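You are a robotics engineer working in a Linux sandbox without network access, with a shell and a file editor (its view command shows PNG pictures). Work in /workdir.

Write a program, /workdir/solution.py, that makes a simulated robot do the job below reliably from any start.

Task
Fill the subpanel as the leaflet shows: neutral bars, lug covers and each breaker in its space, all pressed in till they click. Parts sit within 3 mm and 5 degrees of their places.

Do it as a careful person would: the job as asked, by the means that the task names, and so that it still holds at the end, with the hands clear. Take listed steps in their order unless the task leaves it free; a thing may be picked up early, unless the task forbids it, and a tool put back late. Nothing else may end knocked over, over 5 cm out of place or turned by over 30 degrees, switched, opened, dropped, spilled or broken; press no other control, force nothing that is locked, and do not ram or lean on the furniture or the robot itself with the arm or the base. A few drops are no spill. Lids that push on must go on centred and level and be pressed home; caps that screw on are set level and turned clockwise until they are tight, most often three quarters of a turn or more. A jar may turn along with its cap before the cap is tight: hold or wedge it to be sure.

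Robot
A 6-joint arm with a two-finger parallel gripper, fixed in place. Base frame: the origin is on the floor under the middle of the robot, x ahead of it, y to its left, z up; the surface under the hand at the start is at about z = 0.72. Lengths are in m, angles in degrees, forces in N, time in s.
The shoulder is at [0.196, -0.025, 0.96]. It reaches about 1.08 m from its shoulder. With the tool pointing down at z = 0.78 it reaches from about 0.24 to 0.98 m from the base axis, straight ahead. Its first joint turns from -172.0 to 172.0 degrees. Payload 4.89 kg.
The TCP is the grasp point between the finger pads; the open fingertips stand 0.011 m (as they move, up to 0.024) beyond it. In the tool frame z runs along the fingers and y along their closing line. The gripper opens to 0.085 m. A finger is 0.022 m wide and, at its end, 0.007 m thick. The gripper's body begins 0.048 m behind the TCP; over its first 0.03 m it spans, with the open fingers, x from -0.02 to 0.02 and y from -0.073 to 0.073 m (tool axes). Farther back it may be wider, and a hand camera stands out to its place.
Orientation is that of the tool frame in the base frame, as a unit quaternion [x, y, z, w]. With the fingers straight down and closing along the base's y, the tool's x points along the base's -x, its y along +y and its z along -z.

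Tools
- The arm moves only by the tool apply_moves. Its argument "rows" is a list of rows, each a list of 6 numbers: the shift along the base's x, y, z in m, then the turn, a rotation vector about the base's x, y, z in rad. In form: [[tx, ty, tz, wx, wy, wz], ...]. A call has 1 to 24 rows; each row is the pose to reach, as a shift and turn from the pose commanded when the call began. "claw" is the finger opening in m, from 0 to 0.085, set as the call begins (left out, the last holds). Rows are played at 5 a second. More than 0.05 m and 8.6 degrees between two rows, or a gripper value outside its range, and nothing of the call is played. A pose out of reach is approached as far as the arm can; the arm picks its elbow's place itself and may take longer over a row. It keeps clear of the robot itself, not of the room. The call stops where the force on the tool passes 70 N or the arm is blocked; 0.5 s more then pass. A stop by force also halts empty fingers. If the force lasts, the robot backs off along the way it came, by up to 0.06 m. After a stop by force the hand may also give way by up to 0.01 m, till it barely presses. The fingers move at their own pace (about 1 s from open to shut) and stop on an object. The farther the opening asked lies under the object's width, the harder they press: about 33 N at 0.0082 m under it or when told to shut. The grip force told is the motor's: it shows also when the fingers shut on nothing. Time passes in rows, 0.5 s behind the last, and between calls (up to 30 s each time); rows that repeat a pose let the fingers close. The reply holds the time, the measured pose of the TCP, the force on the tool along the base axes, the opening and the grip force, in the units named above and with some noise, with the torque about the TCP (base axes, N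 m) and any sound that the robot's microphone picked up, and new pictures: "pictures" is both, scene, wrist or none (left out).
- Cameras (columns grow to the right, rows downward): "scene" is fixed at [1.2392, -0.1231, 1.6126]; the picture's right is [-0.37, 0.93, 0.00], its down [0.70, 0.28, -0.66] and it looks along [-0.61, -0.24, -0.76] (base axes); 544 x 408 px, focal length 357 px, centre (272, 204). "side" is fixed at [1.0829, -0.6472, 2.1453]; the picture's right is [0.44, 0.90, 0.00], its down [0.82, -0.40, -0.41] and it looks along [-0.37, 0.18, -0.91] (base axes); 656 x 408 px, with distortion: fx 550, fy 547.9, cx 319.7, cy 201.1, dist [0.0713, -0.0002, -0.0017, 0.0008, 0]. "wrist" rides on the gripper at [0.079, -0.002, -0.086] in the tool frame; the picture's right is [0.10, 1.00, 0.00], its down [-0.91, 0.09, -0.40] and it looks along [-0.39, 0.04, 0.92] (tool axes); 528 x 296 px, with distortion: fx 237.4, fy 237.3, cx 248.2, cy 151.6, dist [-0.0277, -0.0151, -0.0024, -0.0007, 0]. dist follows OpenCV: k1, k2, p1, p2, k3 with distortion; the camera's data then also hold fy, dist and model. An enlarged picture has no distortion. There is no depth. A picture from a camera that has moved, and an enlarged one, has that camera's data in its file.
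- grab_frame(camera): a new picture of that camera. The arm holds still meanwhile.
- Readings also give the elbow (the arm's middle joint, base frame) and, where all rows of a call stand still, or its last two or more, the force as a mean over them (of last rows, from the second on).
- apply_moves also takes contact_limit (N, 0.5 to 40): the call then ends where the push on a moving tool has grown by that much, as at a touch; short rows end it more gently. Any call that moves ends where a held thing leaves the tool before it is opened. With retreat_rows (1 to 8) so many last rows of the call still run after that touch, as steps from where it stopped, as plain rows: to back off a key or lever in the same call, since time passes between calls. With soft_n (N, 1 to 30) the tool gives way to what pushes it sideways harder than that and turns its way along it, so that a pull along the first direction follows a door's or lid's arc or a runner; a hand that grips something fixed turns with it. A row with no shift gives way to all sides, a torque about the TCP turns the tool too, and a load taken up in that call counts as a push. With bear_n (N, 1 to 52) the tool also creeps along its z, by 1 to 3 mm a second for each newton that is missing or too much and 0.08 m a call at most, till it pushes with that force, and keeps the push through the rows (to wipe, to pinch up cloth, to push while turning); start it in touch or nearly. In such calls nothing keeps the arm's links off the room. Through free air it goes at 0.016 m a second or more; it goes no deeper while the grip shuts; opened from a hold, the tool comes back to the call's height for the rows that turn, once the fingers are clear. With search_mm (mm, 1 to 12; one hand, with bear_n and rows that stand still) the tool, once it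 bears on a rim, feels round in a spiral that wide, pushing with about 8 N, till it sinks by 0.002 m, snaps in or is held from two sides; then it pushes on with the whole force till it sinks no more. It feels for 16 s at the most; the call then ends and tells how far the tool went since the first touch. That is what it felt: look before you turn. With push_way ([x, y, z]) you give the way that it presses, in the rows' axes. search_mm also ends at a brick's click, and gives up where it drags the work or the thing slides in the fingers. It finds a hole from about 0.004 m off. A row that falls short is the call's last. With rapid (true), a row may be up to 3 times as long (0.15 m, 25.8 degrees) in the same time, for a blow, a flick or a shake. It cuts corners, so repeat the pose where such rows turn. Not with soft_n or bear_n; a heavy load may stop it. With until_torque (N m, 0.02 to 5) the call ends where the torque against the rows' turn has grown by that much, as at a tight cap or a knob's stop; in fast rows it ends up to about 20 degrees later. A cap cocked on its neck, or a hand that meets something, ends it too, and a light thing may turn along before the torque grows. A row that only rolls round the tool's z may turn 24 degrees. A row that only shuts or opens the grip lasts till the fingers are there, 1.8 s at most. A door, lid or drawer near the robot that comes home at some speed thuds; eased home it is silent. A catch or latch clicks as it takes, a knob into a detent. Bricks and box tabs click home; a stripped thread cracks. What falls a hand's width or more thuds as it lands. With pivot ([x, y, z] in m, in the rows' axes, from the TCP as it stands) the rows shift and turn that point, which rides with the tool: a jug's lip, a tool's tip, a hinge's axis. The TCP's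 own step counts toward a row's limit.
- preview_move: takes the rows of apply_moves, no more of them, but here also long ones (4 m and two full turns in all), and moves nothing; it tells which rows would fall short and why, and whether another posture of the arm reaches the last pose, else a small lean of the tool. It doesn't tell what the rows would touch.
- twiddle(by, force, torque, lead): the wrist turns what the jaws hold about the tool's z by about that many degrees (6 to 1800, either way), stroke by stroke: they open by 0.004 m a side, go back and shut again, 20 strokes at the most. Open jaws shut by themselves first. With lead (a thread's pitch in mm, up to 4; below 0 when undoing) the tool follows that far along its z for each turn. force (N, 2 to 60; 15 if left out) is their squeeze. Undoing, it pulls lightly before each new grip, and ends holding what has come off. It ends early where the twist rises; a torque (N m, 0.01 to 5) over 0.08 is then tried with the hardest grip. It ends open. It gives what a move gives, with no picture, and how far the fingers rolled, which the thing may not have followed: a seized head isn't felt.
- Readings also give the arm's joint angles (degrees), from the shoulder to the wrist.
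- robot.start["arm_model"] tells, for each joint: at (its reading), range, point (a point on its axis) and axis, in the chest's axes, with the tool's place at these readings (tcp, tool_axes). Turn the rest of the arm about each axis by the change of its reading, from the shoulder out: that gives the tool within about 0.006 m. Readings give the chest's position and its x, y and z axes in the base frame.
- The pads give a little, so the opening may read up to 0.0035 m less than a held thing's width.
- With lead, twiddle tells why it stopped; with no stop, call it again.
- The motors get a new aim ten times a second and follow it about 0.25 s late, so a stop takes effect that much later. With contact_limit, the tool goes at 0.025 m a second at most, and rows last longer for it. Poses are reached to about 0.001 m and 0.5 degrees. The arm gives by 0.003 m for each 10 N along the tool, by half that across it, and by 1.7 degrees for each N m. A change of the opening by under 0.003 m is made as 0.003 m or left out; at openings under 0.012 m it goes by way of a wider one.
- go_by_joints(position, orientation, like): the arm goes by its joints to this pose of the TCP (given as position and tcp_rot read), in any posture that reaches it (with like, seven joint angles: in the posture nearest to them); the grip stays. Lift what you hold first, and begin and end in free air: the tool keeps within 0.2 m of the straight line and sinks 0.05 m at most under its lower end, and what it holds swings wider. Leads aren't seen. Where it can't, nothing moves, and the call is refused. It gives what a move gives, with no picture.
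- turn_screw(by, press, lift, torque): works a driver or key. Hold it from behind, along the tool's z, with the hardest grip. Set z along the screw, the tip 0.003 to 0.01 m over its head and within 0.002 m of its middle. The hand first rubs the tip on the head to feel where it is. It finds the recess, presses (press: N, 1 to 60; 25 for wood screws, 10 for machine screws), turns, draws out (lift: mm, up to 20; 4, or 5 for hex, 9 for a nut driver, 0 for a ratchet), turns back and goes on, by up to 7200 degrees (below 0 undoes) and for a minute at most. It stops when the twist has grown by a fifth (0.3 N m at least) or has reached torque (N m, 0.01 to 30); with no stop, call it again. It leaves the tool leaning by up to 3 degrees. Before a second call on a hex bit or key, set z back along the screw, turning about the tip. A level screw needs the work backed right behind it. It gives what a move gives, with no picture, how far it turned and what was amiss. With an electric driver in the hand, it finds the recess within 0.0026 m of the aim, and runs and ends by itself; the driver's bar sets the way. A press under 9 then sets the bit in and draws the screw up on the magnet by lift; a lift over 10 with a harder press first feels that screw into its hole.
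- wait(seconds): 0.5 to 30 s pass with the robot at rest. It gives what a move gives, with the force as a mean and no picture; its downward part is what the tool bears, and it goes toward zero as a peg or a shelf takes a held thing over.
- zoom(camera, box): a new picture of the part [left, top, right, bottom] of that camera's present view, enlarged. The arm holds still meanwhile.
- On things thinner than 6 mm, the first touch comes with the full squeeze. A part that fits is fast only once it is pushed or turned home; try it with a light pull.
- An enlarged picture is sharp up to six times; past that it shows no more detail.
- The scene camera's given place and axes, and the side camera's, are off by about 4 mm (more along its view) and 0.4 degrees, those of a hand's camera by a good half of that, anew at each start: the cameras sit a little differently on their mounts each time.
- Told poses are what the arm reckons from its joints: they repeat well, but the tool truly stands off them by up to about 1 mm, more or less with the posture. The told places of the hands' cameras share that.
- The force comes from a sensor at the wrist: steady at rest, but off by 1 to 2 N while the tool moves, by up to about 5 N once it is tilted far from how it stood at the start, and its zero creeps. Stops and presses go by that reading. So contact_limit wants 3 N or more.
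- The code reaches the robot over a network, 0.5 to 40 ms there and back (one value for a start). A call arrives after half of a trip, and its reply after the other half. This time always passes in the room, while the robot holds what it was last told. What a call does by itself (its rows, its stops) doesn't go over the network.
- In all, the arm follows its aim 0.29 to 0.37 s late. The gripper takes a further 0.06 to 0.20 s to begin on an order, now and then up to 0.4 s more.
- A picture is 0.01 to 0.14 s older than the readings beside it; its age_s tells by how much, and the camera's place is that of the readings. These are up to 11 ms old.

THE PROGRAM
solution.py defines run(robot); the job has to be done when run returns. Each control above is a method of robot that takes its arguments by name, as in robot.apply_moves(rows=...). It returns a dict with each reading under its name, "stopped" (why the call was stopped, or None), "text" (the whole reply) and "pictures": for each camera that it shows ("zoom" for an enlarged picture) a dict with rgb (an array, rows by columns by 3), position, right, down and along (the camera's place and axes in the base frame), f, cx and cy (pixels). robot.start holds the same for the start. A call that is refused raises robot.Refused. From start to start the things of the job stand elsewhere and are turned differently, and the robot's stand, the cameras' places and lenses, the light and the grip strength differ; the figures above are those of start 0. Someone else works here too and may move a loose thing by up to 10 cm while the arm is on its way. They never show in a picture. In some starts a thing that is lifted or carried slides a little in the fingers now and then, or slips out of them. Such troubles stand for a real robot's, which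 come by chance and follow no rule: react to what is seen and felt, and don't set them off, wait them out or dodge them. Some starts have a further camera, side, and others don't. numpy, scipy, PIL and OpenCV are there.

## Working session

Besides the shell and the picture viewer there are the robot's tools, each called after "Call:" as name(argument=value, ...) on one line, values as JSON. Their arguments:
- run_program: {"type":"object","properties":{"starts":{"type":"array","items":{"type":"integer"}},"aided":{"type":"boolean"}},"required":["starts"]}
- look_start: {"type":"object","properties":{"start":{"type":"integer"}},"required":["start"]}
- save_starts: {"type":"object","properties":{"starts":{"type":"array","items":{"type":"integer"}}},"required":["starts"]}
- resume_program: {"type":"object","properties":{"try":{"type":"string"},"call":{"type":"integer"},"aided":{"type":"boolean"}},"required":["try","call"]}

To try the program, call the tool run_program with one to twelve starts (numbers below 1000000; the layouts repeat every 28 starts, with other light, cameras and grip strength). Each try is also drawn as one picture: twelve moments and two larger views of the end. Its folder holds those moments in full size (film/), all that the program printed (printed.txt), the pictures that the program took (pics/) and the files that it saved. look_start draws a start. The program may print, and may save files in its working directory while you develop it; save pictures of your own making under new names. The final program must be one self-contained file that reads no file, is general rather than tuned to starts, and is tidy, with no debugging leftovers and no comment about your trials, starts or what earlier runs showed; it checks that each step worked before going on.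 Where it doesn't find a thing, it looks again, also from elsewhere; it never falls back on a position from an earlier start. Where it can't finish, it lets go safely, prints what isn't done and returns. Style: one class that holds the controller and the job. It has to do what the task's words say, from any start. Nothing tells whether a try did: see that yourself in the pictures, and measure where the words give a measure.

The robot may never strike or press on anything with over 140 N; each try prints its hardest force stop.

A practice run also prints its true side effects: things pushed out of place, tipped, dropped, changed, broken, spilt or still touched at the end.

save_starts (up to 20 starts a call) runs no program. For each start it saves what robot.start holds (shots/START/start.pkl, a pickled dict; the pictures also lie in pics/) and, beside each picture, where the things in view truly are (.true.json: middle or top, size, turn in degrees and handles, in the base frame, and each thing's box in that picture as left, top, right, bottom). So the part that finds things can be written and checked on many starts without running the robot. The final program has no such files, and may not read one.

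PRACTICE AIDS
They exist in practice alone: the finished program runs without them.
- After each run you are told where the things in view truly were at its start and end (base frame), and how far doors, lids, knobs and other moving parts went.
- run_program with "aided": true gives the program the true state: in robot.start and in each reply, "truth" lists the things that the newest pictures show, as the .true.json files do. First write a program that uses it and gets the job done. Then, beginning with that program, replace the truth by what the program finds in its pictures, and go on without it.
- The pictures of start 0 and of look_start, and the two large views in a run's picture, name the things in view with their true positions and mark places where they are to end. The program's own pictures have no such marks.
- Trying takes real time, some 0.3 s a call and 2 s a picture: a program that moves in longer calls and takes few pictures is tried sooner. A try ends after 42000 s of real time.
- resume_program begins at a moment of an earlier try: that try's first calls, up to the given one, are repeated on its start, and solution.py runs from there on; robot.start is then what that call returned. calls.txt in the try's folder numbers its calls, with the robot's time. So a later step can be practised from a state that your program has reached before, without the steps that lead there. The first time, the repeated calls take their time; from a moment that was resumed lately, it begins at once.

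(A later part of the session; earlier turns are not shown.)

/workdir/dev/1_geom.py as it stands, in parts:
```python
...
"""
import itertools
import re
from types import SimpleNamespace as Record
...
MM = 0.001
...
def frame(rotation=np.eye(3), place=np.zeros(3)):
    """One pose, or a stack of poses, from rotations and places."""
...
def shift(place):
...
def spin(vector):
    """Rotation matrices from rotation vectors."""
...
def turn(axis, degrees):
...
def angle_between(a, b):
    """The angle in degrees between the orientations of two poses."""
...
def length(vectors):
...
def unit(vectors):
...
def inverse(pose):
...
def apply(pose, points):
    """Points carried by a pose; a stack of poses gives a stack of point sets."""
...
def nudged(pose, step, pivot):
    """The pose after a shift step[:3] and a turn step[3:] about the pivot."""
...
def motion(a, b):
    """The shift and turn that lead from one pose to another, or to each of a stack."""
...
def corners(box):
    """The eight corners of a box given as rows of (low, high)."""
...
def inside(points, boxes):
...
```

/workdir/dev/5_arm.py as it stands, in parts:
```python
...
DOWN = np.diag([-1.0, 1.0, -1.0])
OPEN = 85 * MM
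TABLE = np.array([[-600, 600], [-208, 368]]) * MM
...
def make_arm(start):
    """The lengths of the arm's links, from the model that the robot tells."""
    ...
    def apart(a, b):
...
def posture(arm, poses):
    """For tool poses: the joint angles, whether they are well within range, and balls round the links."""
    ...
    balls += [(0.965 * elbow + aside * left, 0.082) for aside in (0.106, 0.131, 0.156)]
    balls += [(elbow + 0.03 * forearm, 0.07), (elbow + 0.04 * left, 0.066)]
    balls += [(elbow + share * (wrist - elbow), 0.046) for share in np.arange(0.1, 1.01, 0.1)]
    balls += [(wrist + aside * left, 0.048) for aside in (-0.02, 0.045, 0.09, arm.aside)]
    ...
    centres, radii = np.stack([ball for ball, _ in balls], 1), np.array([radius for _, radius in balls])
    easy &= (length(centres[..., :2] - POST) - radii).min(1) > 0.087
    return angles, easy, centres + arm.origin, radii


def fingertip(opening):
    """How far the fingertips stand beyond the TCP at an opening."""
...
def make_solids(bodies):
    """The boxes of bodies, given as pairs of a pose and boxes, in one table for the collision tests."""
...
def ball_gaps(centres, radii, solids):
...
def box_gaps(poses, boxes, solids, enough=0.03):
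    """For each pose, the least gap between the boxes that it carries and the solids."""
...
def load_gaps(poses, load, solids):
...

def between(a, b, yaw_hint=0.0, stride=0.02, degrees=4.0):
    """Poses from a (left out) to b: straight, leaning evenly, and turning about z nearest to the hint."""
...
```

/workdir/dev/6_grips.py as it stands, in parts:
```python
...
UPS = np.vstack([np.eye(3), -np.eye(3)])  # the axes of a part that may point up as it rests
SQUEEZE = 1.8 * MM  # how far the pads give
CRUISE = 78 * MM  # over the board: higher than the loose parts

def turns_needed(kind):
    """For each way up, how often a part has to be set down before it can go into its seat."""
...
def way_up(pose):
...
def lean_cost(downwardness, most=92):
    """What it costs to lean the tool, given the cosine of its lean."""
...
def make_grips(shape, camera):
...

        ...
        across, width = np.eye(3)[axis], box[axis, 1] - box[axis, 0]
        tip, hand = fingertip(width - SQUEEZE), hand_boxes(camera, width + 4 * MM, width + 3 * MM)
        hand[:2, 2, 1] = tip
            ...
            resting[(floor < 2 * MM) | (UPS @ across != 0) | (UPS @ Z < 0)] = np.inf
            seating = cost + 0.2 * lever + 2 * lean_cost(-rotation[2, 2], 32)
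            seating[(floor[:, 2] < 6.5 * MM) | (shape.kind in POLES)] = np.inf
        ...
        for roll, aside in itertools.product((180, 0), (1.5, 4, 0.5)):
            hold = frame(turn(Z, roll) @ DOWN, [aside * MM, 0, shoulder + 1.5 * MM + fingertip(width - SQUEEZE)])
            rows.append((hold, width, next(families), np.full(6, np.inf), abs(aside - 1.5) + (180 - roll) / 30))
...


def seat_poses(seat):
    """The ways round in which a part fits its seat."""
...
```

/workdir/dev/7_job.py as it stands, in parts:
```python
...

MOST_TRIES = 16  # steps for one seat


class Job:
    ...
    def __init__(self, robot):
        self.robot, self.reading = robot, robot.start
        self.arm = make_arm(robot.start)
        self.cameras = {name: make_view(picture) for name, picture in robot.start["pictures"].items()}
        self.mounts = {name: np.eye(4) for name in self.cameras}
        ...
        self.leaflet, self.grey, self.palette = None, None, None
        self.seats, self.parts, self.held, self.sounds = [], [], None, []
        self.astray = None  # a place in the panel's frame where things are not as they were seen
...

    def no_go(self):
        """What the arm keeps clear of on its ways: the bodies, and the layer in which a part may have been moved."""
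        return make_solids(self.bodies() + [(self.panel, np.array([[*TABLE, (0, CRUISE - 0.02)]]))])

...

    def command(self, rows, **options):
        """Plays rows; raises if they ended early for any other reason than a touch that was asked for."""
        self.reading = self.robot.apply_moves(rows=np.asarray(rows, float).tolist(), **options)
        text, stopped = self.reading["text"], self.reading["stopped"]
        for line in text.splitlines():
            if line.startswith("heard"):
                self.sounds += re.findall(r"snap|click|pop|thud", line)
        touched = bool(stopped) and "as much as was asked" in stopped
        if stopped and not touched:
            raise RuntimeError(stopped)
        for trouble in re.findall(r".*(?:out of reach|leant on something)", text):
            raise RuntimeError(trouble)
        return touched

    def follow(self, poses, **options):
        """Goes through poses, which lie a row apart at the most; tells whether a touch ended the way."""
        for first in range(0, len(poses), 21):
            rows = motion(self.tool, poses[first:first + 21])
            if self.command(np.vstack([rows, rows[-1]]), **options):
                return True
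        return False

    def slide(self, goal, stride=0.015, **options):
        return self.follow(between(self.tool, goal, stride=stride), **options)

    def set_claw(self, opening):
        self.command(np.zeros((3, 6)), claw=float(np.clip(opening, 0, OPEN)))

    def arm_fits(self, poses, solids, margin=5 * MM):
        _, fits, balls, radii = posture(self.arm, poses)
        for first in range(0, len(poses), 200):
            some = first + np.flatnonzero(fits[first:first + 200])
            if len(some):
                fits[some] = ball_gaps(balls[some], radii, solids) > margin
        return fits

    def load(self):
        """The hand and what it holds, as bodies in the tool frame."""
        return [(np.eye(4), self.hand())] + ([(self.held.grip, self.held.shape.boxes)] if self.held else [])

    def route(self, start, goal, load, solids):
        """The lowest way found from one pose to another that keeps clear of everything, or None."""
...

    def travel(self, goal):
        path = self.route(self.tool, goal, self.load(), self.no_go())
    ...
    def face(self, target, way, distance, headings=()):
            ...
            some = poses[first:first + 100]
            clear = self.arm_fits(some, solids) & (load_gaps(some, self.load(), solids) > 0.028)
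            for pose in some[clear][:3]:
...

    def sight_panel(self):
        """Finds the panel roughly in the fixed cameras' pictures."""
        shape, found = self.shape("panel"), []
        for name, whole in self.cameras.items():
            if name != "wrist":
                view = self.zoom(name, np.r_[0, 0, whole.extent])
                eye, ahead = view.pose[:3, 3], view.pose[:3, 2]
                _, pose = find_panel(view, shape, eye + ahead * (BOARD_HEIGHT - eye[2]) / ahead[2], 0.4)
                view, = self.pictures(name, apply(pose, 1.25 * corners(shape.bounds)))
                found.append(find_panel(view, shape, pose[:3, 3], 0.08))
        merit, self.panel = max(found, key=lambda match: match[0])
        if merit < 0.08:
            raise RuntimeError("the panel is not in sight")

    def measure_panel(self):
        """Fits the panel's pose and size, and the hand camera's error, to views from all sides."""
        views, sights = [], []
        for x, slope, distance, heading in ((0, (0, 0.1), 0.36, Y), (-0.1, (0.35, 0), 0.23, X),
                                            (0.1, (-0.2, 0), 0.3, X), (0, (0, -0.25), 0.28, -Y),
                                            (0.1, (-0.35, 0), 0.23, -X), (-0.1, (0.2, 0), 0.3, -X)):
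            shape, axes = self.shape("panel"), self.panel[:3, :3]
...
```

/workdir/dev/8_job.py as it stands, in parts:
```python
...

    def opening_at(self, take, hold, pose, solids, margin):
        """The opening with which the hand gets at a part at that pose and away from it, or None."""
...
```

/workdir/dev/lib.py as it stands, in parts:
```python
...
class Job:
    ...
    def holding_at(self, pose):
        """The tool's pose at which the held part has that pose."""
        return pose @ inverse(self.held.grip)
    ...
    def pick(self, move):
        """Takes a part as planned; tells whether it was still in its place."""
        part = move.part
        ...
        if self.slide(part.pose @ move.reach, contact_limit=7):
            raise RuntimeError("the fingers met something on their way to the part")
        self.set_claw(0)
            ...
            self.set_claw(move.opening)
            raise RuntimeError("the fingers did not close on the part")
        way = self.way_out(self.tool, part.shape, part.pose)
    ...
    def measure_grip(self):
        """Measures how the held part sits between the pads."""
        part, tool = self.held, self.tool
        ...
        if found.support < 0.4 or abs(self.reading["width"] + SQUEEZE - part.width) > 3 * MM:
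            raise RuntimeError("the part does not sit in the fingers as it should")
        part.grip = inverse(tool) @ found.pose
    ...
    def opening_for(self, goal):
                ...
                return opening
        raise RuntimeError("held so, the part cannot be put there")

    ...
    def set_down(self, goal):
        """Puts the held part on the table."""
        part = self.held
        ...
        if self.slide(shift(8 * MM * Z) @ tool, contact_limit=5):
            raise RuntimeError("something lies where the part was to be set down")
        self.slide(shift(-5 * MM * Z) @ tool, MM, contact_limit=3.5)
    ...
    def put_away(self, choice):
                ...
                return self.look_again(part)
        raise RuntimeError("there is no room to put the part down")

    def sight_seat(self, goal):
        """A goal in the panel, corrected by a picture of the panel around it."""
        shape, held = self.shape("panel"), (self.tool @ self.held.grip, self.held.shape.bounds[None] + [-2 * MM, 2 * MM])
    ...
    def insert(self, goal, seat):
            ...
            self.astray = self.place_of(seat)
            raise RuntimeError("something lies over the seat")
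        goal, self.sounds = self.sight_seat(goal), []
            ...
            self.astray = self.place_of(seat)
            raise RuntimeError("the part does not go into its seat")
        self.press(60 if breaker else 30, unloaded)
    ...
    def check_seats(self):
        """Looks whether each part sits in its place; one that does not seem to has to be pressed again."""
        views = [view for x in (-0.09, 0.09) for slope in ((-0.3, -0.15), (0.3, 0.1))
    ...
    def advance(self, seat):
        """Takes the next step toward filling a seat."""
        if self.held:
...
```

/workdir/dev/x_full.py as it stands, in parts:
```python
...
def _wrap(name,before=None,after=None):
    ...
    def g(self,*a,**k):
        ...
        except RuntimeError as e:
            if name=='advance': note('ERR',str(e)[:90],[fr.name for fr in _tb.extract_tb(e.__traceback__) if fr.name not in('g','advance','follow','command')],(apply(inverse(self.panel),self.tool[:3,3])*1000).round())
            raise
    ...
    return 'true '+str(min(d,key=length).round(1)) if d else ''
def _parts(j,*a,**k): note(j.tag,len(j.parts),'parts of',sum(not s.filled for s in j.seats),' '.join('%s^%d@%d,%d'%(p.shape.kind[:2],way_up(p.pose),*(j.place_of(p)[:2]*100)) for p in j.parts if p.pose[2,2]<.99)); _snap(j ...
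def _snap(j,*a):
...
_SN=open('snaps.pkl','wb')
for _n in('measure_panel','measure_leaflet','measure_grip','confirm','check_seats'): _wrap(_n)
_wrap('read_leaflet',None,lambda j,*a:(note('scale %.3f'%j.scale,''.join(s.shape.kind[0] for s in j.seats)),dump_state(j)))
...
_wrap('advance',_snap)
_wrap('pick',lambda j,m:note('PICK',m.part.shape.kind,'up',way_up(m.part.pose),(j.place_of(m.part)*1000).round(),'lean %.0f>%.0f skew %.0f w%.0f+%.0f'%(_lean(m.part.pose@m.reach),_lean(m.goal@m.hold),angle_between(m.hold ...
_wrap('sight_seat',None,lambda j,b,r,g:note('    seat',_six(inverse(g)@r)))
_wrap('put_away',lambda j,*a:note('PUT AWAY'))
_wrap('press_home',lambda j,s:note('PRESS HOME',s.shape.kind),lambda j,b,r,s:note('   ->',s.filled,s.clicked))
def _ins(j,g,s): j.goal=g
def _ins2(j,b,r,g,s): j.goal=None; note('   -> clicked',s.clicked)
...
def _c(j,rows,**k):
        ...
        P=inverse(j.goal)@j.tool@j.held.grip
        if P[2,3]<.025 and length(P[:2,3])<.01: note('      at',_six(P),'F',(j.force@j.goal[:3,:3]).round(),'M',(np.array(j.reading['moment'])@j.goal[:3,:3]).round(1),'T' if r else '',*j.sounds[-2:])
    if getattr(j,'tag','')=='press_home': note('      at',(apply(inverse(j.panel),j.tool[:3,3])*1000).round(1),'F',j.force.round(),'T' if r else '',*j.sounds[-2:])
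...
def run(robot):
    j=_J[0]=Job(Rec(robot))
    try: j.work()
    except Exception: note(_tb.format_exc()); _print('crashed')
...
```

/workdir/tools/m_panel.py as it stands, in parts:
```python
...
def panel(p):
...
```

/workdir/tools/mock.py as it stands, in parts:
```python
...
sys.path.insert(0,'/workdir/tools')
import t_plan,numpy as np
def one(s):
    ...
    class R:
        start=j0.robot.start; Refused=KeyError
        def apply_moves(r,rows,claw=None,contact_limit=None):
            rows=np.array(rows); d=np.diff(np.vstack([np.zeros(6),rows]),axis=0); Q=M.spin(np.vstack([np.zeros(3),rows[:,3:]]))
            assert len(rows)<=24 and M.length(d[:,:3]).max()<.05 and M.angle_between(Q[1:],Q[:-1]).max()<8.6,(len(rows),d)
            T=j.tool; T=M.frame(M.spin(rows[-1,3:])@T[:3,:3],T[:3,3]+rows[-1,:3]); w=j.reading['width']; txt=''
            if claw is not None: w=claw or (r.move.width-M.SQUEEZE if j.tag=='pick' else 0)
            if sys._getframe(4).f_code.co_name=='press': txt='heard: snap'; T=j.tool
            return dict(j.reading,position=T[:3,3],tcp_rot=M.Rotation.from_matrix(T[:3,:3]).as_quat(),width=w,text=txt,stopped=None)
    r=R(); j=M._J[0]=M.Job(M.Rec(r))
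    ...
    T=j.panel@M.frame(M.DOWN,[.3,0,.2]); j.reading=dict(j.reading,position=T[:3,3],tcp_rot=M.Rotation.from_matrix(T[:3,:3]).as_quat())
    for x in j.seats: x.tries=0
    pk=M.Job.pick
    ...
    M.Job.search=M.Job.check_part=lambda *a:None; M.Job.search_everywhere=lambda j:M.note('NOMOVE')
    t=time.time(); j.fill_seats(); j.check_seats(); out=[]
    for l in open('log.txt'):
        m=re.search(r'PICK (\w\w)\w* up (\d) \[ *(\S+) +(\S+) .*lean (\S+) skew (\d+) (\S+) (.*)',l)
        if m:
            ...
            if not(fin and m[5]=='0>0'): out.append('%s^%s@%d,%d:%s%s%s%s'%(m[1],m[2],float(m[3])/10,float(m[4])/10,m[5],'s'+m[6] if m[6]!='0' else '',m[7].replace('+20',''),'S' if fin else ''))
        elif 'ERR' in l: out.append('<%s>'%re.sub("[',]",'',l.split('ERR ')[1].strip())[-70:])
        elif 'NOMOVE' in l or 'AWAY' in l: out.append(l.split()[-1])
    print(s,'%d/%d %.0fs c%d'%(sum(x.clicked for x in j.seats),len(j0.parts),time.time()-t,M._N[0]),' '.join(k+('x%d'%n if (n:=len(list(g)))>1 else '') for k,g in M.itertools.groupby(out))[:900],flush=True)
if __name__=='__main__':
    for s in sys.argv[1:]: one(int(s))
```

```bash
cd /workdir
grep -n "SQUEEZE\|\.reach\|arm_fits\|between(" dev/[1-9]*.py | cut -c1-110 | awk -F: '{print $1":"$2}' | tr '\n' ' '; grep -n "def refit" -A3 dev/4_parts.py | head -5; ls runs | tail -3
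```

```text
dev/1_geom.py:48 dev/4_parts.py:128 dev/4_parts.py:271 dev/5_arm.py:136 dev/6_grips.py:6 dev/6_grips.py:46 dev/6_grips.py:71 dev/7_job.py:84 dev/7_job.py:89 dev/7_job.py:105 dev/7_job.py:121 dev/7_job.py:124 dev/7_job.py:128 dev/7_job.py:129 dev/7_job.py:191 dev/8_job.py:128 dev/8_job.py:129 dev/8_job.py:135 dev/8_job.py:146 dev/8_job.py:149 dev/8_job.py:150 dev/9_job.py:32 dev/9_job.py:36 dev/9_job.py:39 dev/9_job.py:54 dev/9_job.py:92 dev/9_job.py:165 107:def refit(shape, pose, views, palette, others, freedom):
108-    """The best sighting at a pose, or up to a finger's breadth from it by the first three motions allowed."""
109-    turning = length(freedom[3:, :3].T) > 0.5
110-    steps = np.array(list(itertools.product(np.linspace(-1, 1, 11), repeat=3)))
015_start27
015_start7
016_start27
```

```bash
cd /workdir && cp -r dev /tmp/dev_015 && python3 - <<'E'
import sys; sys.path.insert(0,'tools')
from ed import edit
edit('5_arm.py',
 '[(elbow + 0.03 * forearm, 0.07), (elbow + 0.04 * left, 0.066)]','[(elbow + 0.03 * forearm, 0.07), (elbow, 0.066), (elbow + 0.04 * left, 0.066)]',
 '[(elbow + share * (wrist - elbow), 0.046) for share in np.arange(0.1, 1.01, 0.1)]','[(elbow + share * (wrist - elbow), 0.046 if share < 0.85 else 0.055) for share in np.arange(0.2, 1.01, 0.1)]',
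 '.min(1) > 0.087','.min(1) > 0.095',
 ('def between(',None),'''def between(a, b, stride):
    """Poses on the straight way from a, which is left out, to b."""
    step = motion(a, b)
    count = 1 + int(max(length(step[:3]) / stride, angle_between(a, b) / 4))
    return nudged(a, np.outer(np.arange(1, count + 1) / count, step), a[:3, 3])


def glide(arm, a, b):
    """Poses on the straight way from a, which is left out, to b, with the wrist's joints turning evenly."""
    pan, lift, bend, nod, lean, roll = posture(arm, np.stack([a, b]))[0].T
    ends = np.column_stack([pan, lift + bend - nod, 90 - lean, -roll])
    count = 1 + int(max(length(motion(a, b)[:3]) / 0.02, abs(ends[1] - ends[0]).sum() / 4))
    about_z, about_y, about_x, rolled = map(turn, (Z, Y, X, Z), np.linspace(*ends, count + 1)[1:].T)
    return frame(about_z @ about_y @ about_x @ rolled @ DOWN, np.linspace(a[:3, 3], b[:3, 3], count + 1)[1:])
''')
edit('6_grips.py','SQUEEZE = 1.8 * MM  # how far the pads give\n','','tip, hand = fingertip(width - SQUEEZE)','tip, hand = fingertip(width)','fingertip(width - SQUEEZE)])','fingertip(width)])',
 'seating = cost + 0.2 * lever + 2 * lean_cost(-rotation[2, 2], 32)','seating = cost + 0.2 * lever + 2 * lean_cost(-rotation[2, 2], 32) + np.maximum(8 - floor[:, 2] / MM, 0)',
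 'def seat_poses(','''def fingertip_holds():
    """Poses of the shut hand with its tips at the origin, leaning all ways, and what their lean costs."""
    leans = np.array([(0, 0)] + list(itertools.product((15, 30, 45), range(0, 360, 30))))
    turns = spin(np.radians(leans[:, :1]) * (turn(Z, leans[:, 1]) @ X))[:, None] @ turn(Z, np.arange(0, 360, 45)) @ DOWN
    holds = frame(turns.reshape(-1, 3, 3)) @ shift(-fingertip(0) * Z)
    overhang = abs(holds[:, 2, :2]) @ [11 * MM, 7 * MM]
    return shift(np.outer(overhang, Z)) @ holds, lean_cost(-holds[:, 2, 2])


def seat_poses(''')
edit('7_job.py',
 "self.arm = make_arm(robot.start)\n","self.arm, self.aim, self.least_gap = make_arm(robot.start), self.tool, 4 * MM\n",
 ('    def command(','    def load('),'''    def command(self, rows, **options):
        """Plays rows; raises if they ended early for any other reason than a touch that was asked for."""
        rows = np.asarray(rows, float)
        self.reading = self.robot.apply_moves(rows=rows.tolist(), **options)
        text, stopped = self.reading["text"], self.reading["stopped"] or ""
        self.listen(text)
        touched, short = "as much as was asked" in stopped, "out of reach" in text
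        if touched:
            way = unit(rows[-1, :3])
            self.aim = shift(way * (way @ motion(self.aim, self.tool)[:3])) @ self.aim
        elif stopped or short or "bear_n" in options:
            self.aim = self.tool
        else:
            self.aim = nudged(self.aim, rows[-1], self.aim[:3, 3])
        if "leant on something" in text:
            self.least_gap = min(self.least_gap + 3 * MM, 13 * MM)
            raise RuntimeError("the arm touched something")
        if short or (stopped and not touched):
            raise RuntimeError(stopped or "a pose was out of reach")
        return touched

    def listen(self, text):
        """Notes the sounds of the catches; a pop near a filled seat may mean that its part has come loose."""
        for sound in re.findall(r"snap|click|pop", " ".join(re.findall(r"heard.*", text))):
            self.caught = sound != "pop"
            for seat in self.seats:
                seat.clicked &= self.caught or length(motion(self.tool, seat.pose)[:2]) > 0.04

    def follow(self, poses, **options):
        """Goes through poses, which lie a row apart at the most; tells whether a touch ended the way."""
        for first in range(0, len(poses), 21):
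            rows = motion(self.aim, poses[first:first + 21])
            if self.command(np.vstack([rows, rows[-1]]), **options):
                return True
            self.aim = nudged(self.aim, 0.3 * motion(self.aim, self.tool), self.aim[:3, 3])
        return False

    def slide(self, goal, stride=0.015, **options):
        return self.follow(between(self.aim, goal, stride), **options)

    def set_claw(self, opening):
        self.command(np.zeros((3, 6)), claw=float(np.clip(opening, 0, OPEN)))

    def arm_gaps(self, poses, solids):
        """For each tool pose, how far the arm stays from the solids; below zero where it cannot go."""
        _, easy, balls, radii = posture(self.arm, poses)
        gaps = np.full(len(poses), -1.0)
        for first in range(0, easy.sum(), 200):
            some = np.flatnonzero(easy)[first:first + 200]
            gaps[some] = ball_gaps(balls[some], radii, solids) - self.least_gap
        return gaps

    def arm_costs(self, poses, solids):
        """For each tool pose, how awkward the arm's posture is."""
        gaps, angles = self.arm_gaps(poses, solids), posture(self.arm, poses)[0]
        strain = np.square((angles[:, 2:] - [80, 105, 88, 0]) / [65, 75, 55, 200]).sum(1)
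        return np.where(gaps > 0, strain + 15 * np.maximum(1 - gaps / ROOMY, 0) ** 2, np.inf)

''',
 ('    def route(','    def travel('),'''    def detours(self, start, goal, solids):
        """Lists of poses by way of which the hand may get from one pose to another, the lowest first."""
        ends = np.stack([start, goal])
        places, rolls = apply(inverse(self.panel), ends[:, :3, 3]), posture(self.arm, ends)[0][:, 5]
        yield []
        for rise, bow in itertools.product((0, 0.02, 0.04, 0.07, 0.1, 0.14, 0.2), (None, 0.0, 0.06, -0.06)):
            height = ends[:, 2, 3].max() + rise
            keys = [shift((height - pose[2, 3]) * Z) @ pose for pose in ends]
            if bow is not None:
                ahead = apply(self.panel, [[x, bow, height - self.panel[2, 3]] for x in places[:, 0]])
                pans = posture(self.arm, frame(DOWN, ahead))[0][:, 0]
                keys[1:1] = frame(turn(Z, pans - np.clip(rolls, -150, 150)) @ DOWN, ahead)
            pulls = [shift(np.outer(np.arange(0, 0.13, 0.01), unit((self.arm.origin - key[:3, 3]) * [1, 1, 0]))) @ key
                     for key in keys]
            yield [pulled[np.minimum(self.arm_gaps(pulled, solids), ROOMY).argmax()] for pulled in pulls]

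    def route(self, start, goal, load, solids):
        """A way from one pose to another that keeps clear of everything, the more so far from its ends, or None."""
        ends = np.stack([start, goal])
        arm_room, load_room = self.arm_gaps(ends, solids), load_gaps(ends, load, solids)
        for room in (ROOMY, ROOMY / 2):
            for keys in self.detours(start, goal, solids):
                path = np.concatenate([glide(self.arm, a, b) for a, b in zip([start] + keys, keys + [goal])])
                from_ends = length(path[:, None, :3, 3] - ends[:, :3, 3])
                leeway = 0.15 * np.maximum(from_ends - 0.05, 0) - 3 * MM
                leaving = (from_ends[:, 0] < 0.03) & (angle_between(path, start) < 6)
                fits = self.arm_gaps(path, solids) >= np.clip((np.maximum(arm_room, 0) + leeway).min(1), 0, 0.8 * room)
                if (fits | leaving).all() and (
                        load_gaps(path, load, solids) >= np.minimum((load_room + leeway).min(1), room)).all():
                    return path
        return None

''',
 "self.parts, self.held, self.sounds = [], [], None, []","self.parts, self.held, self.caught = [], [], None, False",
 "clear = self.arm_fits(some, solids) & (","clear = (self.arm_gaps(some, solids) > ROOMY) & (",
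 "MOST_TRIES = 16  # steps for one seat\n","ROOMY = 20 * MM  # a gap that leaves no doubt\nMOST_TRIES = 18  # steps for one seat\n")
edit('8_job.py',('    def opening_at(',None),'''    def opening_at(self, take, pose, solids, margin):
        """The opening with which the hand gets at a part at that pose and away from it, or None."""
        shape = take.part.shape
        way, own = self.way_out(pose @ take.hold, shape, pose), make_solids([(pose, shape.boxes)])
        if (box_gaps(way[:1], self.hand(take.width), solids, margin).min() < margin
                or self.arm_gaps(way[::4], solids).min() < min(margin, 0)):
            return None
        lifted = box_gaps(way @ inverse(take.hold), shape.boxes, solids, 0)
        if lifted[1:].min() < lifted[0] - 1.5 * MM:
            return None
        for opening in np.minimum(take.width + np.array([20, 12, 6]) * MM, OPEN):
            if (box_gaps(way, self.hand(opening, take.width), solids, margin).min() >= margin
                    and box_gaps(way[1:], self.hand(opening), own, MM).min() >= min(margin, MM)):
                return opening
        return None

    def takes(self, part, pose, costs, solids, margin, most=np.inf):
        """The ways to take a part that lies at a pose, the cheapest first and one of each family."""
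        grips, done = self.grips[part.shape.kind], set()
        tools = pose @ grips.holds
        costs = costs + np.where(abs(tools[:, 2, 1]) < 0.72, lean_cost(-tools[:, 2, 2], 80), np.inf)
        usable = np.flatnonzero(costs < most)
        if len(usable):
            costs[usable] += self.arm_costs(tools[usable], solids)
        for index in np.argsort(costs)[:np.sum(costs < most)]:
            if grips.families[index] not in done:
                take = Record(part=part, hold=grips.holds[index], width=grips.widths[index], resting=grips.resting[index])
                take.opening = self.opening_at(take, pose, solids, margin)
                if take.opening:
                    done.add(grips.families[index])
                    yield take

    def easiest(self, take, goals, solids, margin, most=np.inf, prices=0):
        """Those of the goals at which the part can be put down when held so, the easiest first."""
        costs = self.arm_costs(goals @ take.hold, solids)
        return (goals[index] for index in np.argsort(costs + prices)
                if costs[index] < most and self.opening_at(take, goals[index], solids, margin))

    def table_goals(self, part, up):
        """Poses for a part on the bare table with that way up, and prices for lack of room and for the way."""
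        cell, floor = 5 * MM, -BOARD_THICKNESS * self.scale * MM
        xs, ys = (np.arange(low + 0.025, high - 0.025, cell) for low, high in TABLE)
        free = height_map(self.bodies(part), self.panel, xs, ys) < floor + MM
        room = cv2.distanceTransform(np.pad(np.uint8(free), 1), cv2.DIST_L2, 5)[1:-1, 1:-1].ravel() * cell
        points, goals, prices = plane_grid(self.panel, xs, ys, floor).reshape(-1, 3), [], []
        costs = np.where(room > 0.04, 3 * length(points - part.pose[:3, 3]) - 40 * np.minimum(room, 0.08), np.inf)
        while len(goals) < 10 and np.isfinite(costs).any():
            goals.append(resting_poses(part.shape, up, points[costs.argmin()]))
            prices.append(np.full(len(goals[-1]), costs.min()))
            costs[length(points - points[costs.argmin()]) < 0.06] = np.inf
        return np.concatenate(goals), np.concatenate(prices)

    def seating_costs(self, seat, solids):
        """For each grip, what it costs to put a part into a seat with it."""
        grips = self.grips[seat.shape.kind]
        costs, usable = grips.seating.copy(), np.isfinite(grips.seating)
        costs[usable] += np.min([self.arm_costs(goal @ grips.holds[usable], solids) for goal in seat_poses(seat)], 0)
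        return costs

    def can_carry(self, take, goal):
        shape = take.part.shape
        start, end = (self.way_out(pose @ take.hold, shape, pose)[-1] for pose in (take.part.pose, goal))
        load = [(np.eye(4), self.hand(take.width)), (inverse(take.hold), shape.boxes)]
        return self.route(start, end, load, self.no_go(take.part)) is not None

    def to_seat(self, part, seat, margin):
        """A move that takes a part straight into its seat, or None."""
        solids = make_solids(self.bodies(part))
        for take in self.takes(part, part.pose, self.seating_costs(seat, solids), solids, margin):
            for room in (5 * MM, 0.8 * MM):
                for goal in self.easiest(take, seat_poses(seat), solids, room):
                    if self.can_carry(take, goal):
                        return lambda: self.pick(take) and self.insert(goal, seat)
        return None

    def to_table(self, part, turns, margin):
        """A move that sets a part down where it needs that many more turns and can be taken for them, or None."""
        grips, needed, solids = self.grips[part.shape.kind], turns_needed(part.shape.kind), make_solids(self.bodies(part))
        seat = min((seat for seat in self.seats if seat.shape is part.shape), key=lambda seat: seat.filled)
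        sequels = self.seating_costs(seat, solids), grips.resting[:, needed < turns].min(1, initial=np.inf)
        ups = np.flatnonzero(needed == turns)
        for take in self.takes(part, part.pose, grips.resting[:, ups].min(1), solids, margin):
            up = ups[take.resting[ups].argmin()]
            goals, prices = self.table_goals(part, up)
            goals = list(itertools.islice(self.easiest(take, goals, solids, 1.5 * MM, 3, prices), 40))
            for sequel in sequels:
                most = np.min(sequel + lean_cost(-grips.holds[:, :3, 2] @ UPS[up], 80)) + 6
                good = (goal for goal in goals if next(self.takes(part, goal, sequel, solids, 2.5 * MM, most), None))
                for goal in itertools.islice(good, 4):
                    if self.can_carry(take, goal):
                        return lambda: self.pick(take) and self.set_down(goal)
        return None

    def to_open_ground(self, part):
        """A move that drags a low part by the fingertips to where it can be gripped, or None."""
        shape, solids = part.shape, make_solids(self.bodies(part))
        tops = apply(part.pose, shape.skin[shape.normals @ UPS[way_up(part.pose)] > 0.9])
        if np.ptp(corners(shape.bounds) @ UPS[way_up(part.pose)]) > 0.055:
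            return None
        heights = (tops - part.pose[:3, 3]) @ part.pose[:3, :3] @ UPS[way_up(part.pose)]
        tops, (holds, costs) = tops[heights > heights.max() - 2 * MM], fingertip_holds()
        tops = tops[::1 + len(tops) // 50]
        touches = (shift(tops)[:, None] @ holds).reshape(-1, 4, 4)
        costs = np.add.outer(150 * length(tops - tops.mean(0)), costs).ravel() + self.arm_costs(touches, solids)
        touches = touches[np.argsort(costs)[:min(np.isfinite(costs).sum(), 1500)]]
        touches = touches[box_gaps(touches, self.hand(0), solids, 3 * MM) >= 3 * MM][:100:5]
        resting = self.grips[shape.kind].resting.min(1)
        for distance, heading in itertools.product((0.04, 0.07, 0.11, 0.16), range(0, 360, 15)):
            way = distance * turn(Z, heading) @ X
            steps = shift(np.outer(np.linspace(0, 1, 9), way))
            gaps, end = box_gaps(shift(2 * MM * Z) @ steps @ part.pose, shape.boxes, solids, 0), steps[-1] @ part.pose
            place = apply(inverse(self.panel) @ end, shape.centre)
            if (gaps.min() > gaps[0] - MM and inside(place[None, :2], TABLE[None] + [0.055, -0.055])[0] and len(touches)
                    and next(self.takes(part, end, resting, solids, 2.5 * MM, resting.min() + 16), None)):
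                for touch in touches:
                    sinking = shift(np.outer(np.linspace(0, -0.012, 9), Z)) @ steps @ touch
                    path = np.concatenate([steps @ touch, self.way_out(touch, shape, part.pose, holding=False)])
                    if (self.arm_gaps(np.concatenate([path, sinking]), solids).min() > 0
                            and box_gaps(path, self.hand(0), solids, 3 * MM).min() >= 3 * MM):
                        return lambda: self.drag(part, touch, way)
        return None

    def moves(self, seat):
        """The moves to try for a seat: into it, nearer to upright, to a better place, a neighbour out of the way."""
        def turns(part):
            return turns_needed(part.shape.kind)[way_up(part.pose)]

        def distance(thing, other):
            return length(self.place_of(thing) - self.place_of(other))

        margins = 2.5 * MM, MM
        strays = [part for part in self.parts
                  if inside(self.place_of(part)[None, :2], self.shape("panel").bounds[None, :2])[0]]
        fitting = sorted((part for part in self.parts if part.shape is seat.shape),
                         key=lambda part: turns(part) + distance(part, seat))
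        for group in (strays, fitting):
            for margin, part in itertools.product(margins, group):
                yield part.shape is seat.shape and self.to_seat(part, seat, margin)
                yield from (self.to_table(part, fewer, margin) for fewer in range(turns(part)))
            for margin, part in itertools.product(margins, group):
                yield self.to_table(part, turns(part), margin)
            yield from map(self.to_open_ground, group)
            for margin, part in itertools.product(margins, group):
                yield from (self.to_table(part, more, margin) for more in range(turns(part) + 1, 3))
        for part in fitting:
            for other in sorted(self.parts, key=lambda other: distance(other, part))[1:]:
                if distance(other, part) < 0.13:
                    yield from (self.to_table(other, count, margin) for margin in margins for count in range(3))
''')
edit('7_job.py','def no_go(self):','def no_go(self, but=None):','return make_solids(self.bodies() + [','return make_solids(self.bodies(but) + [')
E
cat > dev/9_job.py <<'E'

    # ---- handling the parts

    def holding_at(self, pose):
        """The tool's pose at which the held part has that pose."""
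        return pose @ inverse(self.held.grip)

    def look_again(self, part):
        place = self.place_of(part)
        self.inspect(part)
        if all(other is not part for other in self.parts):
            self.astray = place

    def approach(self, part, tool, opening):
        """Brings the hand over a part and tells whether that still lies where it was seen."""
        self.set_claw(opening)
        self.travel(self.way_out(tool, part.shape, part.pose, holding=False)[-1])
        before = part.pose
        views = self.pictures("wrist", apply(before, corners(part.shape.bounds + [-0.015, 0.015])))
        found = refit(part.shape, before, views, self.palette, self.bodies(part), FLAT)
        if found.support > 0.45 and apart(part.shape, found.pose, before) < 4 * MM:
            part.pose = found.pose
        elif not part.looked_twice:
            self.look_again(part)
            part.looked_twice = apart(part.shape, before, part.pose) < 2 * MM
            return False
        part.looked_twice, self.astray = False, self.place_of(part)
        return True

    def drag(self, part, touch, way):
        """Sets the shut fingertips on a part and draws it along."""
        if self.approach(part, touch, 0):
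            if not self.slide(shift(-6 * MM * Z) @ touch, 4 * MM, contact_limit=5):
                raise RuntimeError("the fingertips did not meet the part")
            self.slide(shift(way) @ self.aim, max(length(way) / 20, 3 * MM), bear_n=7, push_way=[0, 0, -1])
            self.lift_clear()
            self.forget(part)
            self.astray += way @ self.panel[:3, :3]

    def pick(self, take):
        """Takes a part as planned; tells whether it was still in its place."""
        part = take.part
        if not self.approach(part, part.pose @ take.hold, take.opening):
            return False
        tool = part.pose @ take.hold
        if self.slide(tool, contact_limit=7) and length(motion(self.tool, tool)[:3]) > 3 * MM:
            raise RuntimeError("the fingers met something on their way to the part")
        self.set_claw(0)
        if abs(self.reading["width"] - take.width) > 3 * MM:
            self.set_claw(take.opening)
            raise RuntimeError("the fingers did not close on the part")
        self.held, self.astray, part.grip, part.width = part, None, inverse(take.hold), take.width
        self.slide(self.way_out(tool, part.shape, part.pose)[-1], 0.01)
        self.measure_grip()
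        return True

    def measure_grip(self):
        """Measures how the held part sits between the pads."""
        part, tool = self.held, self.tool
        pose, freedom = tool @ part.grip, np.kron(np.eye(2), tool[:3, :3])[:, [0, 2, 4, 1, 5]]
        views = self.pictures("wrist", apply(pose, corners(part.shape.bounds + [-0.01, 0.01])))
        found = refit(part.shape, pose, views, self.palette, self.bodies(), freedom)
        if found.support < 0.45 or abs(self.reading["width"] - part.width) > 3 * MM:
            raise RuntimeError("the part does not sit in the fingers as it should")
        part.grip = inverse(tool) @ found.pose

    def carry(self, goal):
        """Brings the held part over a goal."""
        self.travel(self.way_out(self.holding_at(goal), self.held.shape, goal)[-1])
        self.measure_grip()

    def opening_for(self, goal):
        """The opening with which the held part can be let go just over a goal."""
        take, solids = Record(part=self.held, hold=inverse(self.held.grip), width=self.held.width), make_solids(self.bodies())
        for margin in (3 * MM, MM, -0.5 * MM):
            if opening := self.opening_at(take, shift(2.5 * MM * Z) @ goal, solids, margin):
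                return opening
        raise RuntimeError("held so, the part cannot be put there")

    def let_go(self, opening):
        part = self.held
        part.pose, self.held = self.tool @ part.grip, None
        self.set_claw(opening)
        self.slide(self.way_out(self.tool, part.shape, part.pose, holding=False)[-1], 0.01)

    def set_down(self, goal):
        """Puts the held part on the table."""
        part = self.held
        self.carry(goal)
        opening, tool = self.opening_for(goal), self.holding_at(goal)
        if self.slide(shift(8 * MM * Z) @ tool, contact_limit=6):
            self.astray = apply(inverse(self.panel), goal[:3, 3])
            raise RuntimeError("something lies where the part was to be set down")
        self.slide(shift(-6 * MM * Z) @ tool, MM, contact_limit=4)
        self.let_go(opening)
        part.pose = goal

    def put_away(self):
        """Gets rid of a held part whose move went wrong, on a free spot of the table."""
        part, solids = self.held, make_solids(self.bodies())
        take = Record(part=part, hold=inverse(part.grip), width=self.reading["width"])
        part.pose = self.tool @ part.grip
        for height, up in itertools.product((0, 0.01), np.argsort(UPS @ take.hold[:3, 2])[:2]):
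            goals, prices = self.table_goals(part, up)
            if self.astray is not None:
                prices += 10 * (length(goals[:, :3, 3] - apply(self.panel, self.astray)) < 0.1)
            for goal in itertools.islice(self.easiest(take, shift(height * Z) @ goals, solids, MM, 3, prices), 8):
                tool = self.holding_at(goal)
                above = self.way_out(tool, part.shape, goal)[-1]
                if self.route(self.tool, above, self.load(), self.no_go()) is not None:
                    self.travel(above)
                    self.slide(shift(-0.02 * Z) @ tool, 3 * MM, contact_limit=5)
                    self.let_go(self.opening_at(take, goal, solids, MM))
                    return self.look_again(part)
        raise RuntimeError("there is no room to put the part down")

    def sight_seat(self, goal):
        """A goal in the panel, corrected by a picture of the panel around it."""
        shape, held = self.shape("panel"), (self.tool @ self.held.grip, self.held.shape.bounds[None] + [-2 * MM, 2 * MM])
        views = self.pictures("wrist", apply(goal, corners([(-0.09, 0.09), (-0.09, 0.09), (0, 0)])), 0.45 * MM)
        others = [held] + [(thing.pose, thing.shape.boxes + [-MM, MM]) for thing in self.things()]
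        seen = refine(shape, self.panel, views, (2, 1.5, 1, 1, 0.7, 0.7), others, LEVEL) @ inverse(self.panel) @ goal
        return seen if apart(self.held.shape, seen, goal) < 2.5 * MM else goal

    def press(self, home, most, unloaded):
        """Pushes down ever harder toward the tool's pose home, then eases off.

        Tells whether a click was heard, or the push reached its most with the tool at home.
        """
        start, firm = self.tool, False
        while not (self.caught or firm) and length(motion(self.aim, self.tool)[:3]) < 0.045:
            left = motion(self.tool, home)
            if left[2] > 3 * MM or length(left[:2]) > 3.5 * MM:
                break
            step = np.r_[0.15 * MM * (self.force - unloaded)[:2], -2 * MM, 0.7 * motion(self.tool, start)[3:]]
            try:
                self.command([step] * 3)
            except RuntimeError:
                if not self.caught:
                    raise
            firm = (self.force - unloaded)[2] > most
        self.slide(self.tool)
        return self.caught or (firm and self.tool[2, 3] < home[2, 3] + 2 * MM)

    def insert(self, goal, seat):
        """Lowers the held part into its seat, feeling round if it meets the rim, and presses it in.

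        A bar or a cover would slide in the fingers under the full push: it may have to be pressed again.
        """
        part, breaker = self.held, seat.shape.kind in POLES
        entry = ENTRIES["breaker" if breaker else seat.shape.kind] * seat.shape.size
        gate, aside = shift((entry + 4 * MM) * Z), shift(3 * MM * breaker * self.panel[:3, 0])
        self.carry(aside @ goal)
        self.opening_for(goal)
        self.slide(self.way_out(self.holding_at(aside @ goal), part.shape, goal)[-1])
        self.astray = self.place_of(seat)
        if self.slide(self.holding_at(gate @ aside @ goal), contact_limit=6):
            raise RuntimeError("something lies over the seat")
        goal, self.caught = self.sight_seat(goal), False
        for offset in np.array([(0, 0), (0, 0), (0.8, 0), (0, 1), (0, -1), (-0.8, 0)]) * MM:
            self.measure_grip()
            opening, home = self.opening_for(goal), self.holding_at(goal @ shift([*offset, 0]))
            self.slide(gate @ home)
            unloaded = self.force
            self.slide(shift(-2 * MM * Z) @ home, 1.5 * MM, contact_limit=5)
            if self.tool[2, 3] - home[2, 3] < entry - 2 * MM:
                if self.press(home, 58 if breaker else 27, unloaded) or not breaker:
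                    break
            self.slide(shift((entry + 4 * MM + home[2, 3] - self.tool[2, 3]) * Z) @ self.tool)
        else:
            raise RuntimeError("the part does not go into its seat")
        seat.filled, seat.clicked, self.astray = True, self.caught or breaker, None
        self.forget(part)
        self.let_go(opening)

    def press_home(self, seat):
        """Presses a part that sits in its seat: a breaker held by its head, the others with the shut fingertips."""
        shape, solids = seat.shape, make_solids(self.bodies(seat))
        if shape.kind in POLES:
            width, costs = np.ptp(shape.boxes[1, 1]), 0
            holds = frame(turn(Z, [0, 180]) @ DOWN, (shape.boxes[1, 2, 0] + MM + fingertip(width)) * Z)
            opening, beyond = width + 8 * MM, 0
        else:
            holds, costs = fingertip_holds()
            holds, opening, beyond = shift(shape.bounds[2, 1] * Z) @ holds, 0, 3 * MM
        tools = seat.pose @ holds
        blocked = box_gaps(tools, self.hand(opening), solids) < 0.5 * MM
        home = tools[np.argmin(3 * costs + self.arm_costs(tools, solids) + 100 * blocked)]
        above = self.way_out(home, shape, seat.pose, holding=False)[-1]
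        self.set_claw(opening)
        self.travel(above)
        unloaded, self.caught = self.force, False
        self.slide(shift(-beyond * Z) @ home, 3 * MM, contact_limit=5)
        if opening:
            self.set_claw(0)
        seat.filled = seat.clicked = self.press(home, 56, unloaded)
        if not seat.filled:
            self.astray = self.place_of(seat)
        if opening:
            self.set_claw(opening)
        self.slide(above)

    def check_seats(self):
        """Looks whether each part sits in its place; one that does not seem to has to be pressed again."""
        views = [view for x in (-0.09, 0.09) for slope in ((-0.3, -0.15), (0.3, 0.1))
                 for view in self.look_over(np.array([x, 0, 0.06]), (0.11, 0.12, 0), slope, 0.27, 0.6 * MM)]
        for seat in self.seats:
            if seat.filled:
                near = views_of(views, apply(seat.pose, seat.shape.centre))
                pose = refine(seat.shape, seat.pose, near, (3, 2, 1.5, 1, 1), self.bodies(seat), LEVEL)
                found = sighting(seat.shape, pose, near, self.palette, self.bodies(seat))
                seat.clicked &= found.sure and apart(seat.shape, pose, seat.pose) < 3 * MM

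    # ---- the whole job

    def lift_clear(self):
        """Lifts the hand over all parts: straight up, or else slanting toward the panel."""
        for slant in (0, 0, 0.03, 0.08):
            tool = self.tool
            lowest = min(apply(tool @ pose, all_corners(boxes))[:, 2].min() for pose, boxes in self.load())
            rise = max(self.panel[2, 3] + CRUISE + 0.025 - lowest, 0.015) * Z
            with contextlib.suppress(RuntimeError):
                self.slide(shift(rise + slant * unit(motion(tool, self.panel)[:3] * [1, 1, 0])) @ tool, 0.01)
                return

    def attempt(self, step, *arguments):
        """Takes a step and tells whether it worked. If not, lifts the hand and notes if it has lost its part."""
        try:
            step(*arguments)
            return True
        except (RuntimeError, self.robot.Refused) as error:
            print(f"Trying again: {error}")
        place = apply(inverse(self.panel), self.tool[:3, 3])
        self.lift_clear()
        if self.held and self.reading["width"] < 5 * MM:
            self.forget(self.held)
            self.held, self.astray = None, place
        return False

    def advance(self, seat):
        """Takes the next step toward filling a seat."""
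        if self.held:
            self.put_away()
        elif self.astray is not None:
            place, self.astray = self.astray, None
            self.search(place, 0.16)
            if self.some_missing():
                self.search_everywhere()
        elif seat.filled:
            self.press_home(seat)
        elif move := next(filter(None, self.moves(seat)), None):
            move()
        else:
            seat.tries += MOST_TRIES // 2
            self.search_everywhere()

    def fill_seats(self):
        """Works on the seats in the leaflet's order."""
        for seat in self.seats:
            seat.tries = 0
        while seat := next((seat for seat in self.seats if not seat.clicked and seat.tries < MOST_TRIES), None):
            seat.tries += 1
            self.attempt(self.advance, seat)

    def withdraw(self):
        """Lets go of what is still held and takes the hand away from the work."""
        if self.held:
            self.put_away()
        self.face(self.panel[:3, 3], Z, 0.38)

    def work(self):
        """Does the job; gives a list of what is not done."""
        if not self.sight_panel():
            return ["everything: the panel was not found"]
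        for step in (self.measure_panel, self.measure_leaflet, self.read_leaflet, self.search_everywhere):
            if not any(self.attempt(step) for _ in range(3)):
                return [f"everything: {step.__name__.replace('_', ' ')} failed"]
        for _ in range(3):
            self.fill_seats()
            if self.attempt(self.check_seats) and all(seat.clicked for seat in self.seats):
                break
        clear = any(self.attempt(self.withdraw) for _ in range(3))
        return [f"part {number} of the leaflet ({seat.shape.kind}) is not pressed into its place"
                for number, seat in enumerate(self.seats, 1) if not seat.clicked] + ["the hand is not clear"] * (not clear)


def run(robot):
    for item in Job(robot).work():
        print(f"Not done: {item}")
E
python3 - <<'E'
import sys,re; sys.path.insert(0,'tools')
from ed import edit
edit('1_geom.py','import itertools\n','import contextlib\nimport itertools\n')
edit('7_job.py',('    def sight_panel(','    def measure_panel('),'''    def sight_panel(self):
        """Finds the panel roughly with the fixed cameras, or else with all and the hand raised; tells if it did."""
        shape, names = self.shape("panel"), [name for name in self.cameras if name != "wrist"]
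        for _ in range(3):
            found = []
            for name in names:
                view = self.zoom(name, np.r_[0, 0, self.cameras[name].extent])
                eye, ahead = view.pose[:3, 3], view.pose[:3, 2]
                _, pose = find_panel(view, shape, eye + ahead * (BOARD_HEIGHT - eye[2]) / ahead[2], 0.4)
                view, = self.pictures(name, apply(pose, 1.25 * corners(shape.bounds)))
                found.append(find_panel(view, shape, pose[:3, 3], 0.08))
            merit, self.panel = max(found, key=lambda match: match[0])
            if merit > 0.08:
                return True
            names = list(self.cameras)
            with contextlib.suppress(RuntimeError):
                self.slide(shift(0.08 * Z) @ self.tool)
        return False

''')
edit('x_full.py',
 ("_wrap('pick'","_wrap('sight_seat'"),
 """_wrap('pick',lambda j,m:note('PICK',m.part.shape.kind,'up',way_up(m.part.pose),(j.place_of(m.part)*1000).round(),'lean %.0f w%.0f+%.0f gap %.0f'%(_lean(m.part.pose@m.hold),m.width*1000,(m.opening-m.width)*1000,_gap(j,m.part.pose@m.hold))))
def _gap(j,T): return min(30,1000*(j.arm_gaps(T[None],make_solids(j.bodies()))[0]+j.least_gap))
_wrap('set_down',lambda j,g:note('DOWN up',way_up(g),(apply(inverse(j.panel),g[:3,3])*1000).round(),'lean %.0f gap %.0f'%(_lean(j.holding_at(g)),_gap(j,j.holding_at(g)))))
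_wrap('drag',lambda j,p,t,w:note('DRAG',p.shape.kind,(j.place_of(p)*1000).round(),'by',(w@j.panel[:3,:2]*1000).round(),'lean %.0f gap %.0f'%(_lean(t),_gap(j,t))))
""",
 "'confirm',","'approach',",
 "def _ins(j,g,s): j.goal=g","def _ins(j,g,s): j.goal=g; note('SEAT lean %.0f gap %.0f'%(_lean(j.holding_at(g)),_gap(j,j.holding_at(g))))",
 "'M',(np.array(j.reading['moment'])@j.goal[:3,:3]).round(1),'T' if r else '',*j.sounds[-2:])","'T' if r else '','snap'*j.caught)",
 "'T' if r else '',*j.sounds[-2:])","'T' if r else '','snap'*j.caught)",
 "if name=='advance':","if name in('advance','measure_panel','measure_leaflet','read_leaflet','survey','check_seats'):",
 "    try: j.work()","    try: note('LEFT',j.work())")
s=open('tools/mock.py').read()
s=s.replace("def apply_moves(r,rows,claw=None,contact_limit=None):","def apply_moves(r,rows,claw=None,contact_limit=None,**k):").replace("r.move.width-M.SQUEEZE","r.move.width")
s=s.replace("text=txt,stopped=None)","text=txt,stopped='as much as was asked' if j.tag=='drag' and contact_limit else None)")
s=s.replace("T=j.tool; T=M.frame","T=j.aim; T=M.frame").replace("    for x in j.seats: x.tries=0","    j.aim=j.tool; j.tag=''\n    for p in j.parts: p.looked_twice=False\n    dr=M.Job.drag\n    def drag(j,p,t,w): dr(j,p,t,w); p.pose=M.shift(w)@p.pose; j.parts.append(p)\n    M.Job.drag=drag; M.Job.some_missing=lambda j:False")
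s=s.replace("j.fill_seats(); j.check_seats();","j.fill_seats(); j.withdraw();")
a=s.index("        m=re.search(r'PICK"); b=s.index("        elif 'ERR' in l")
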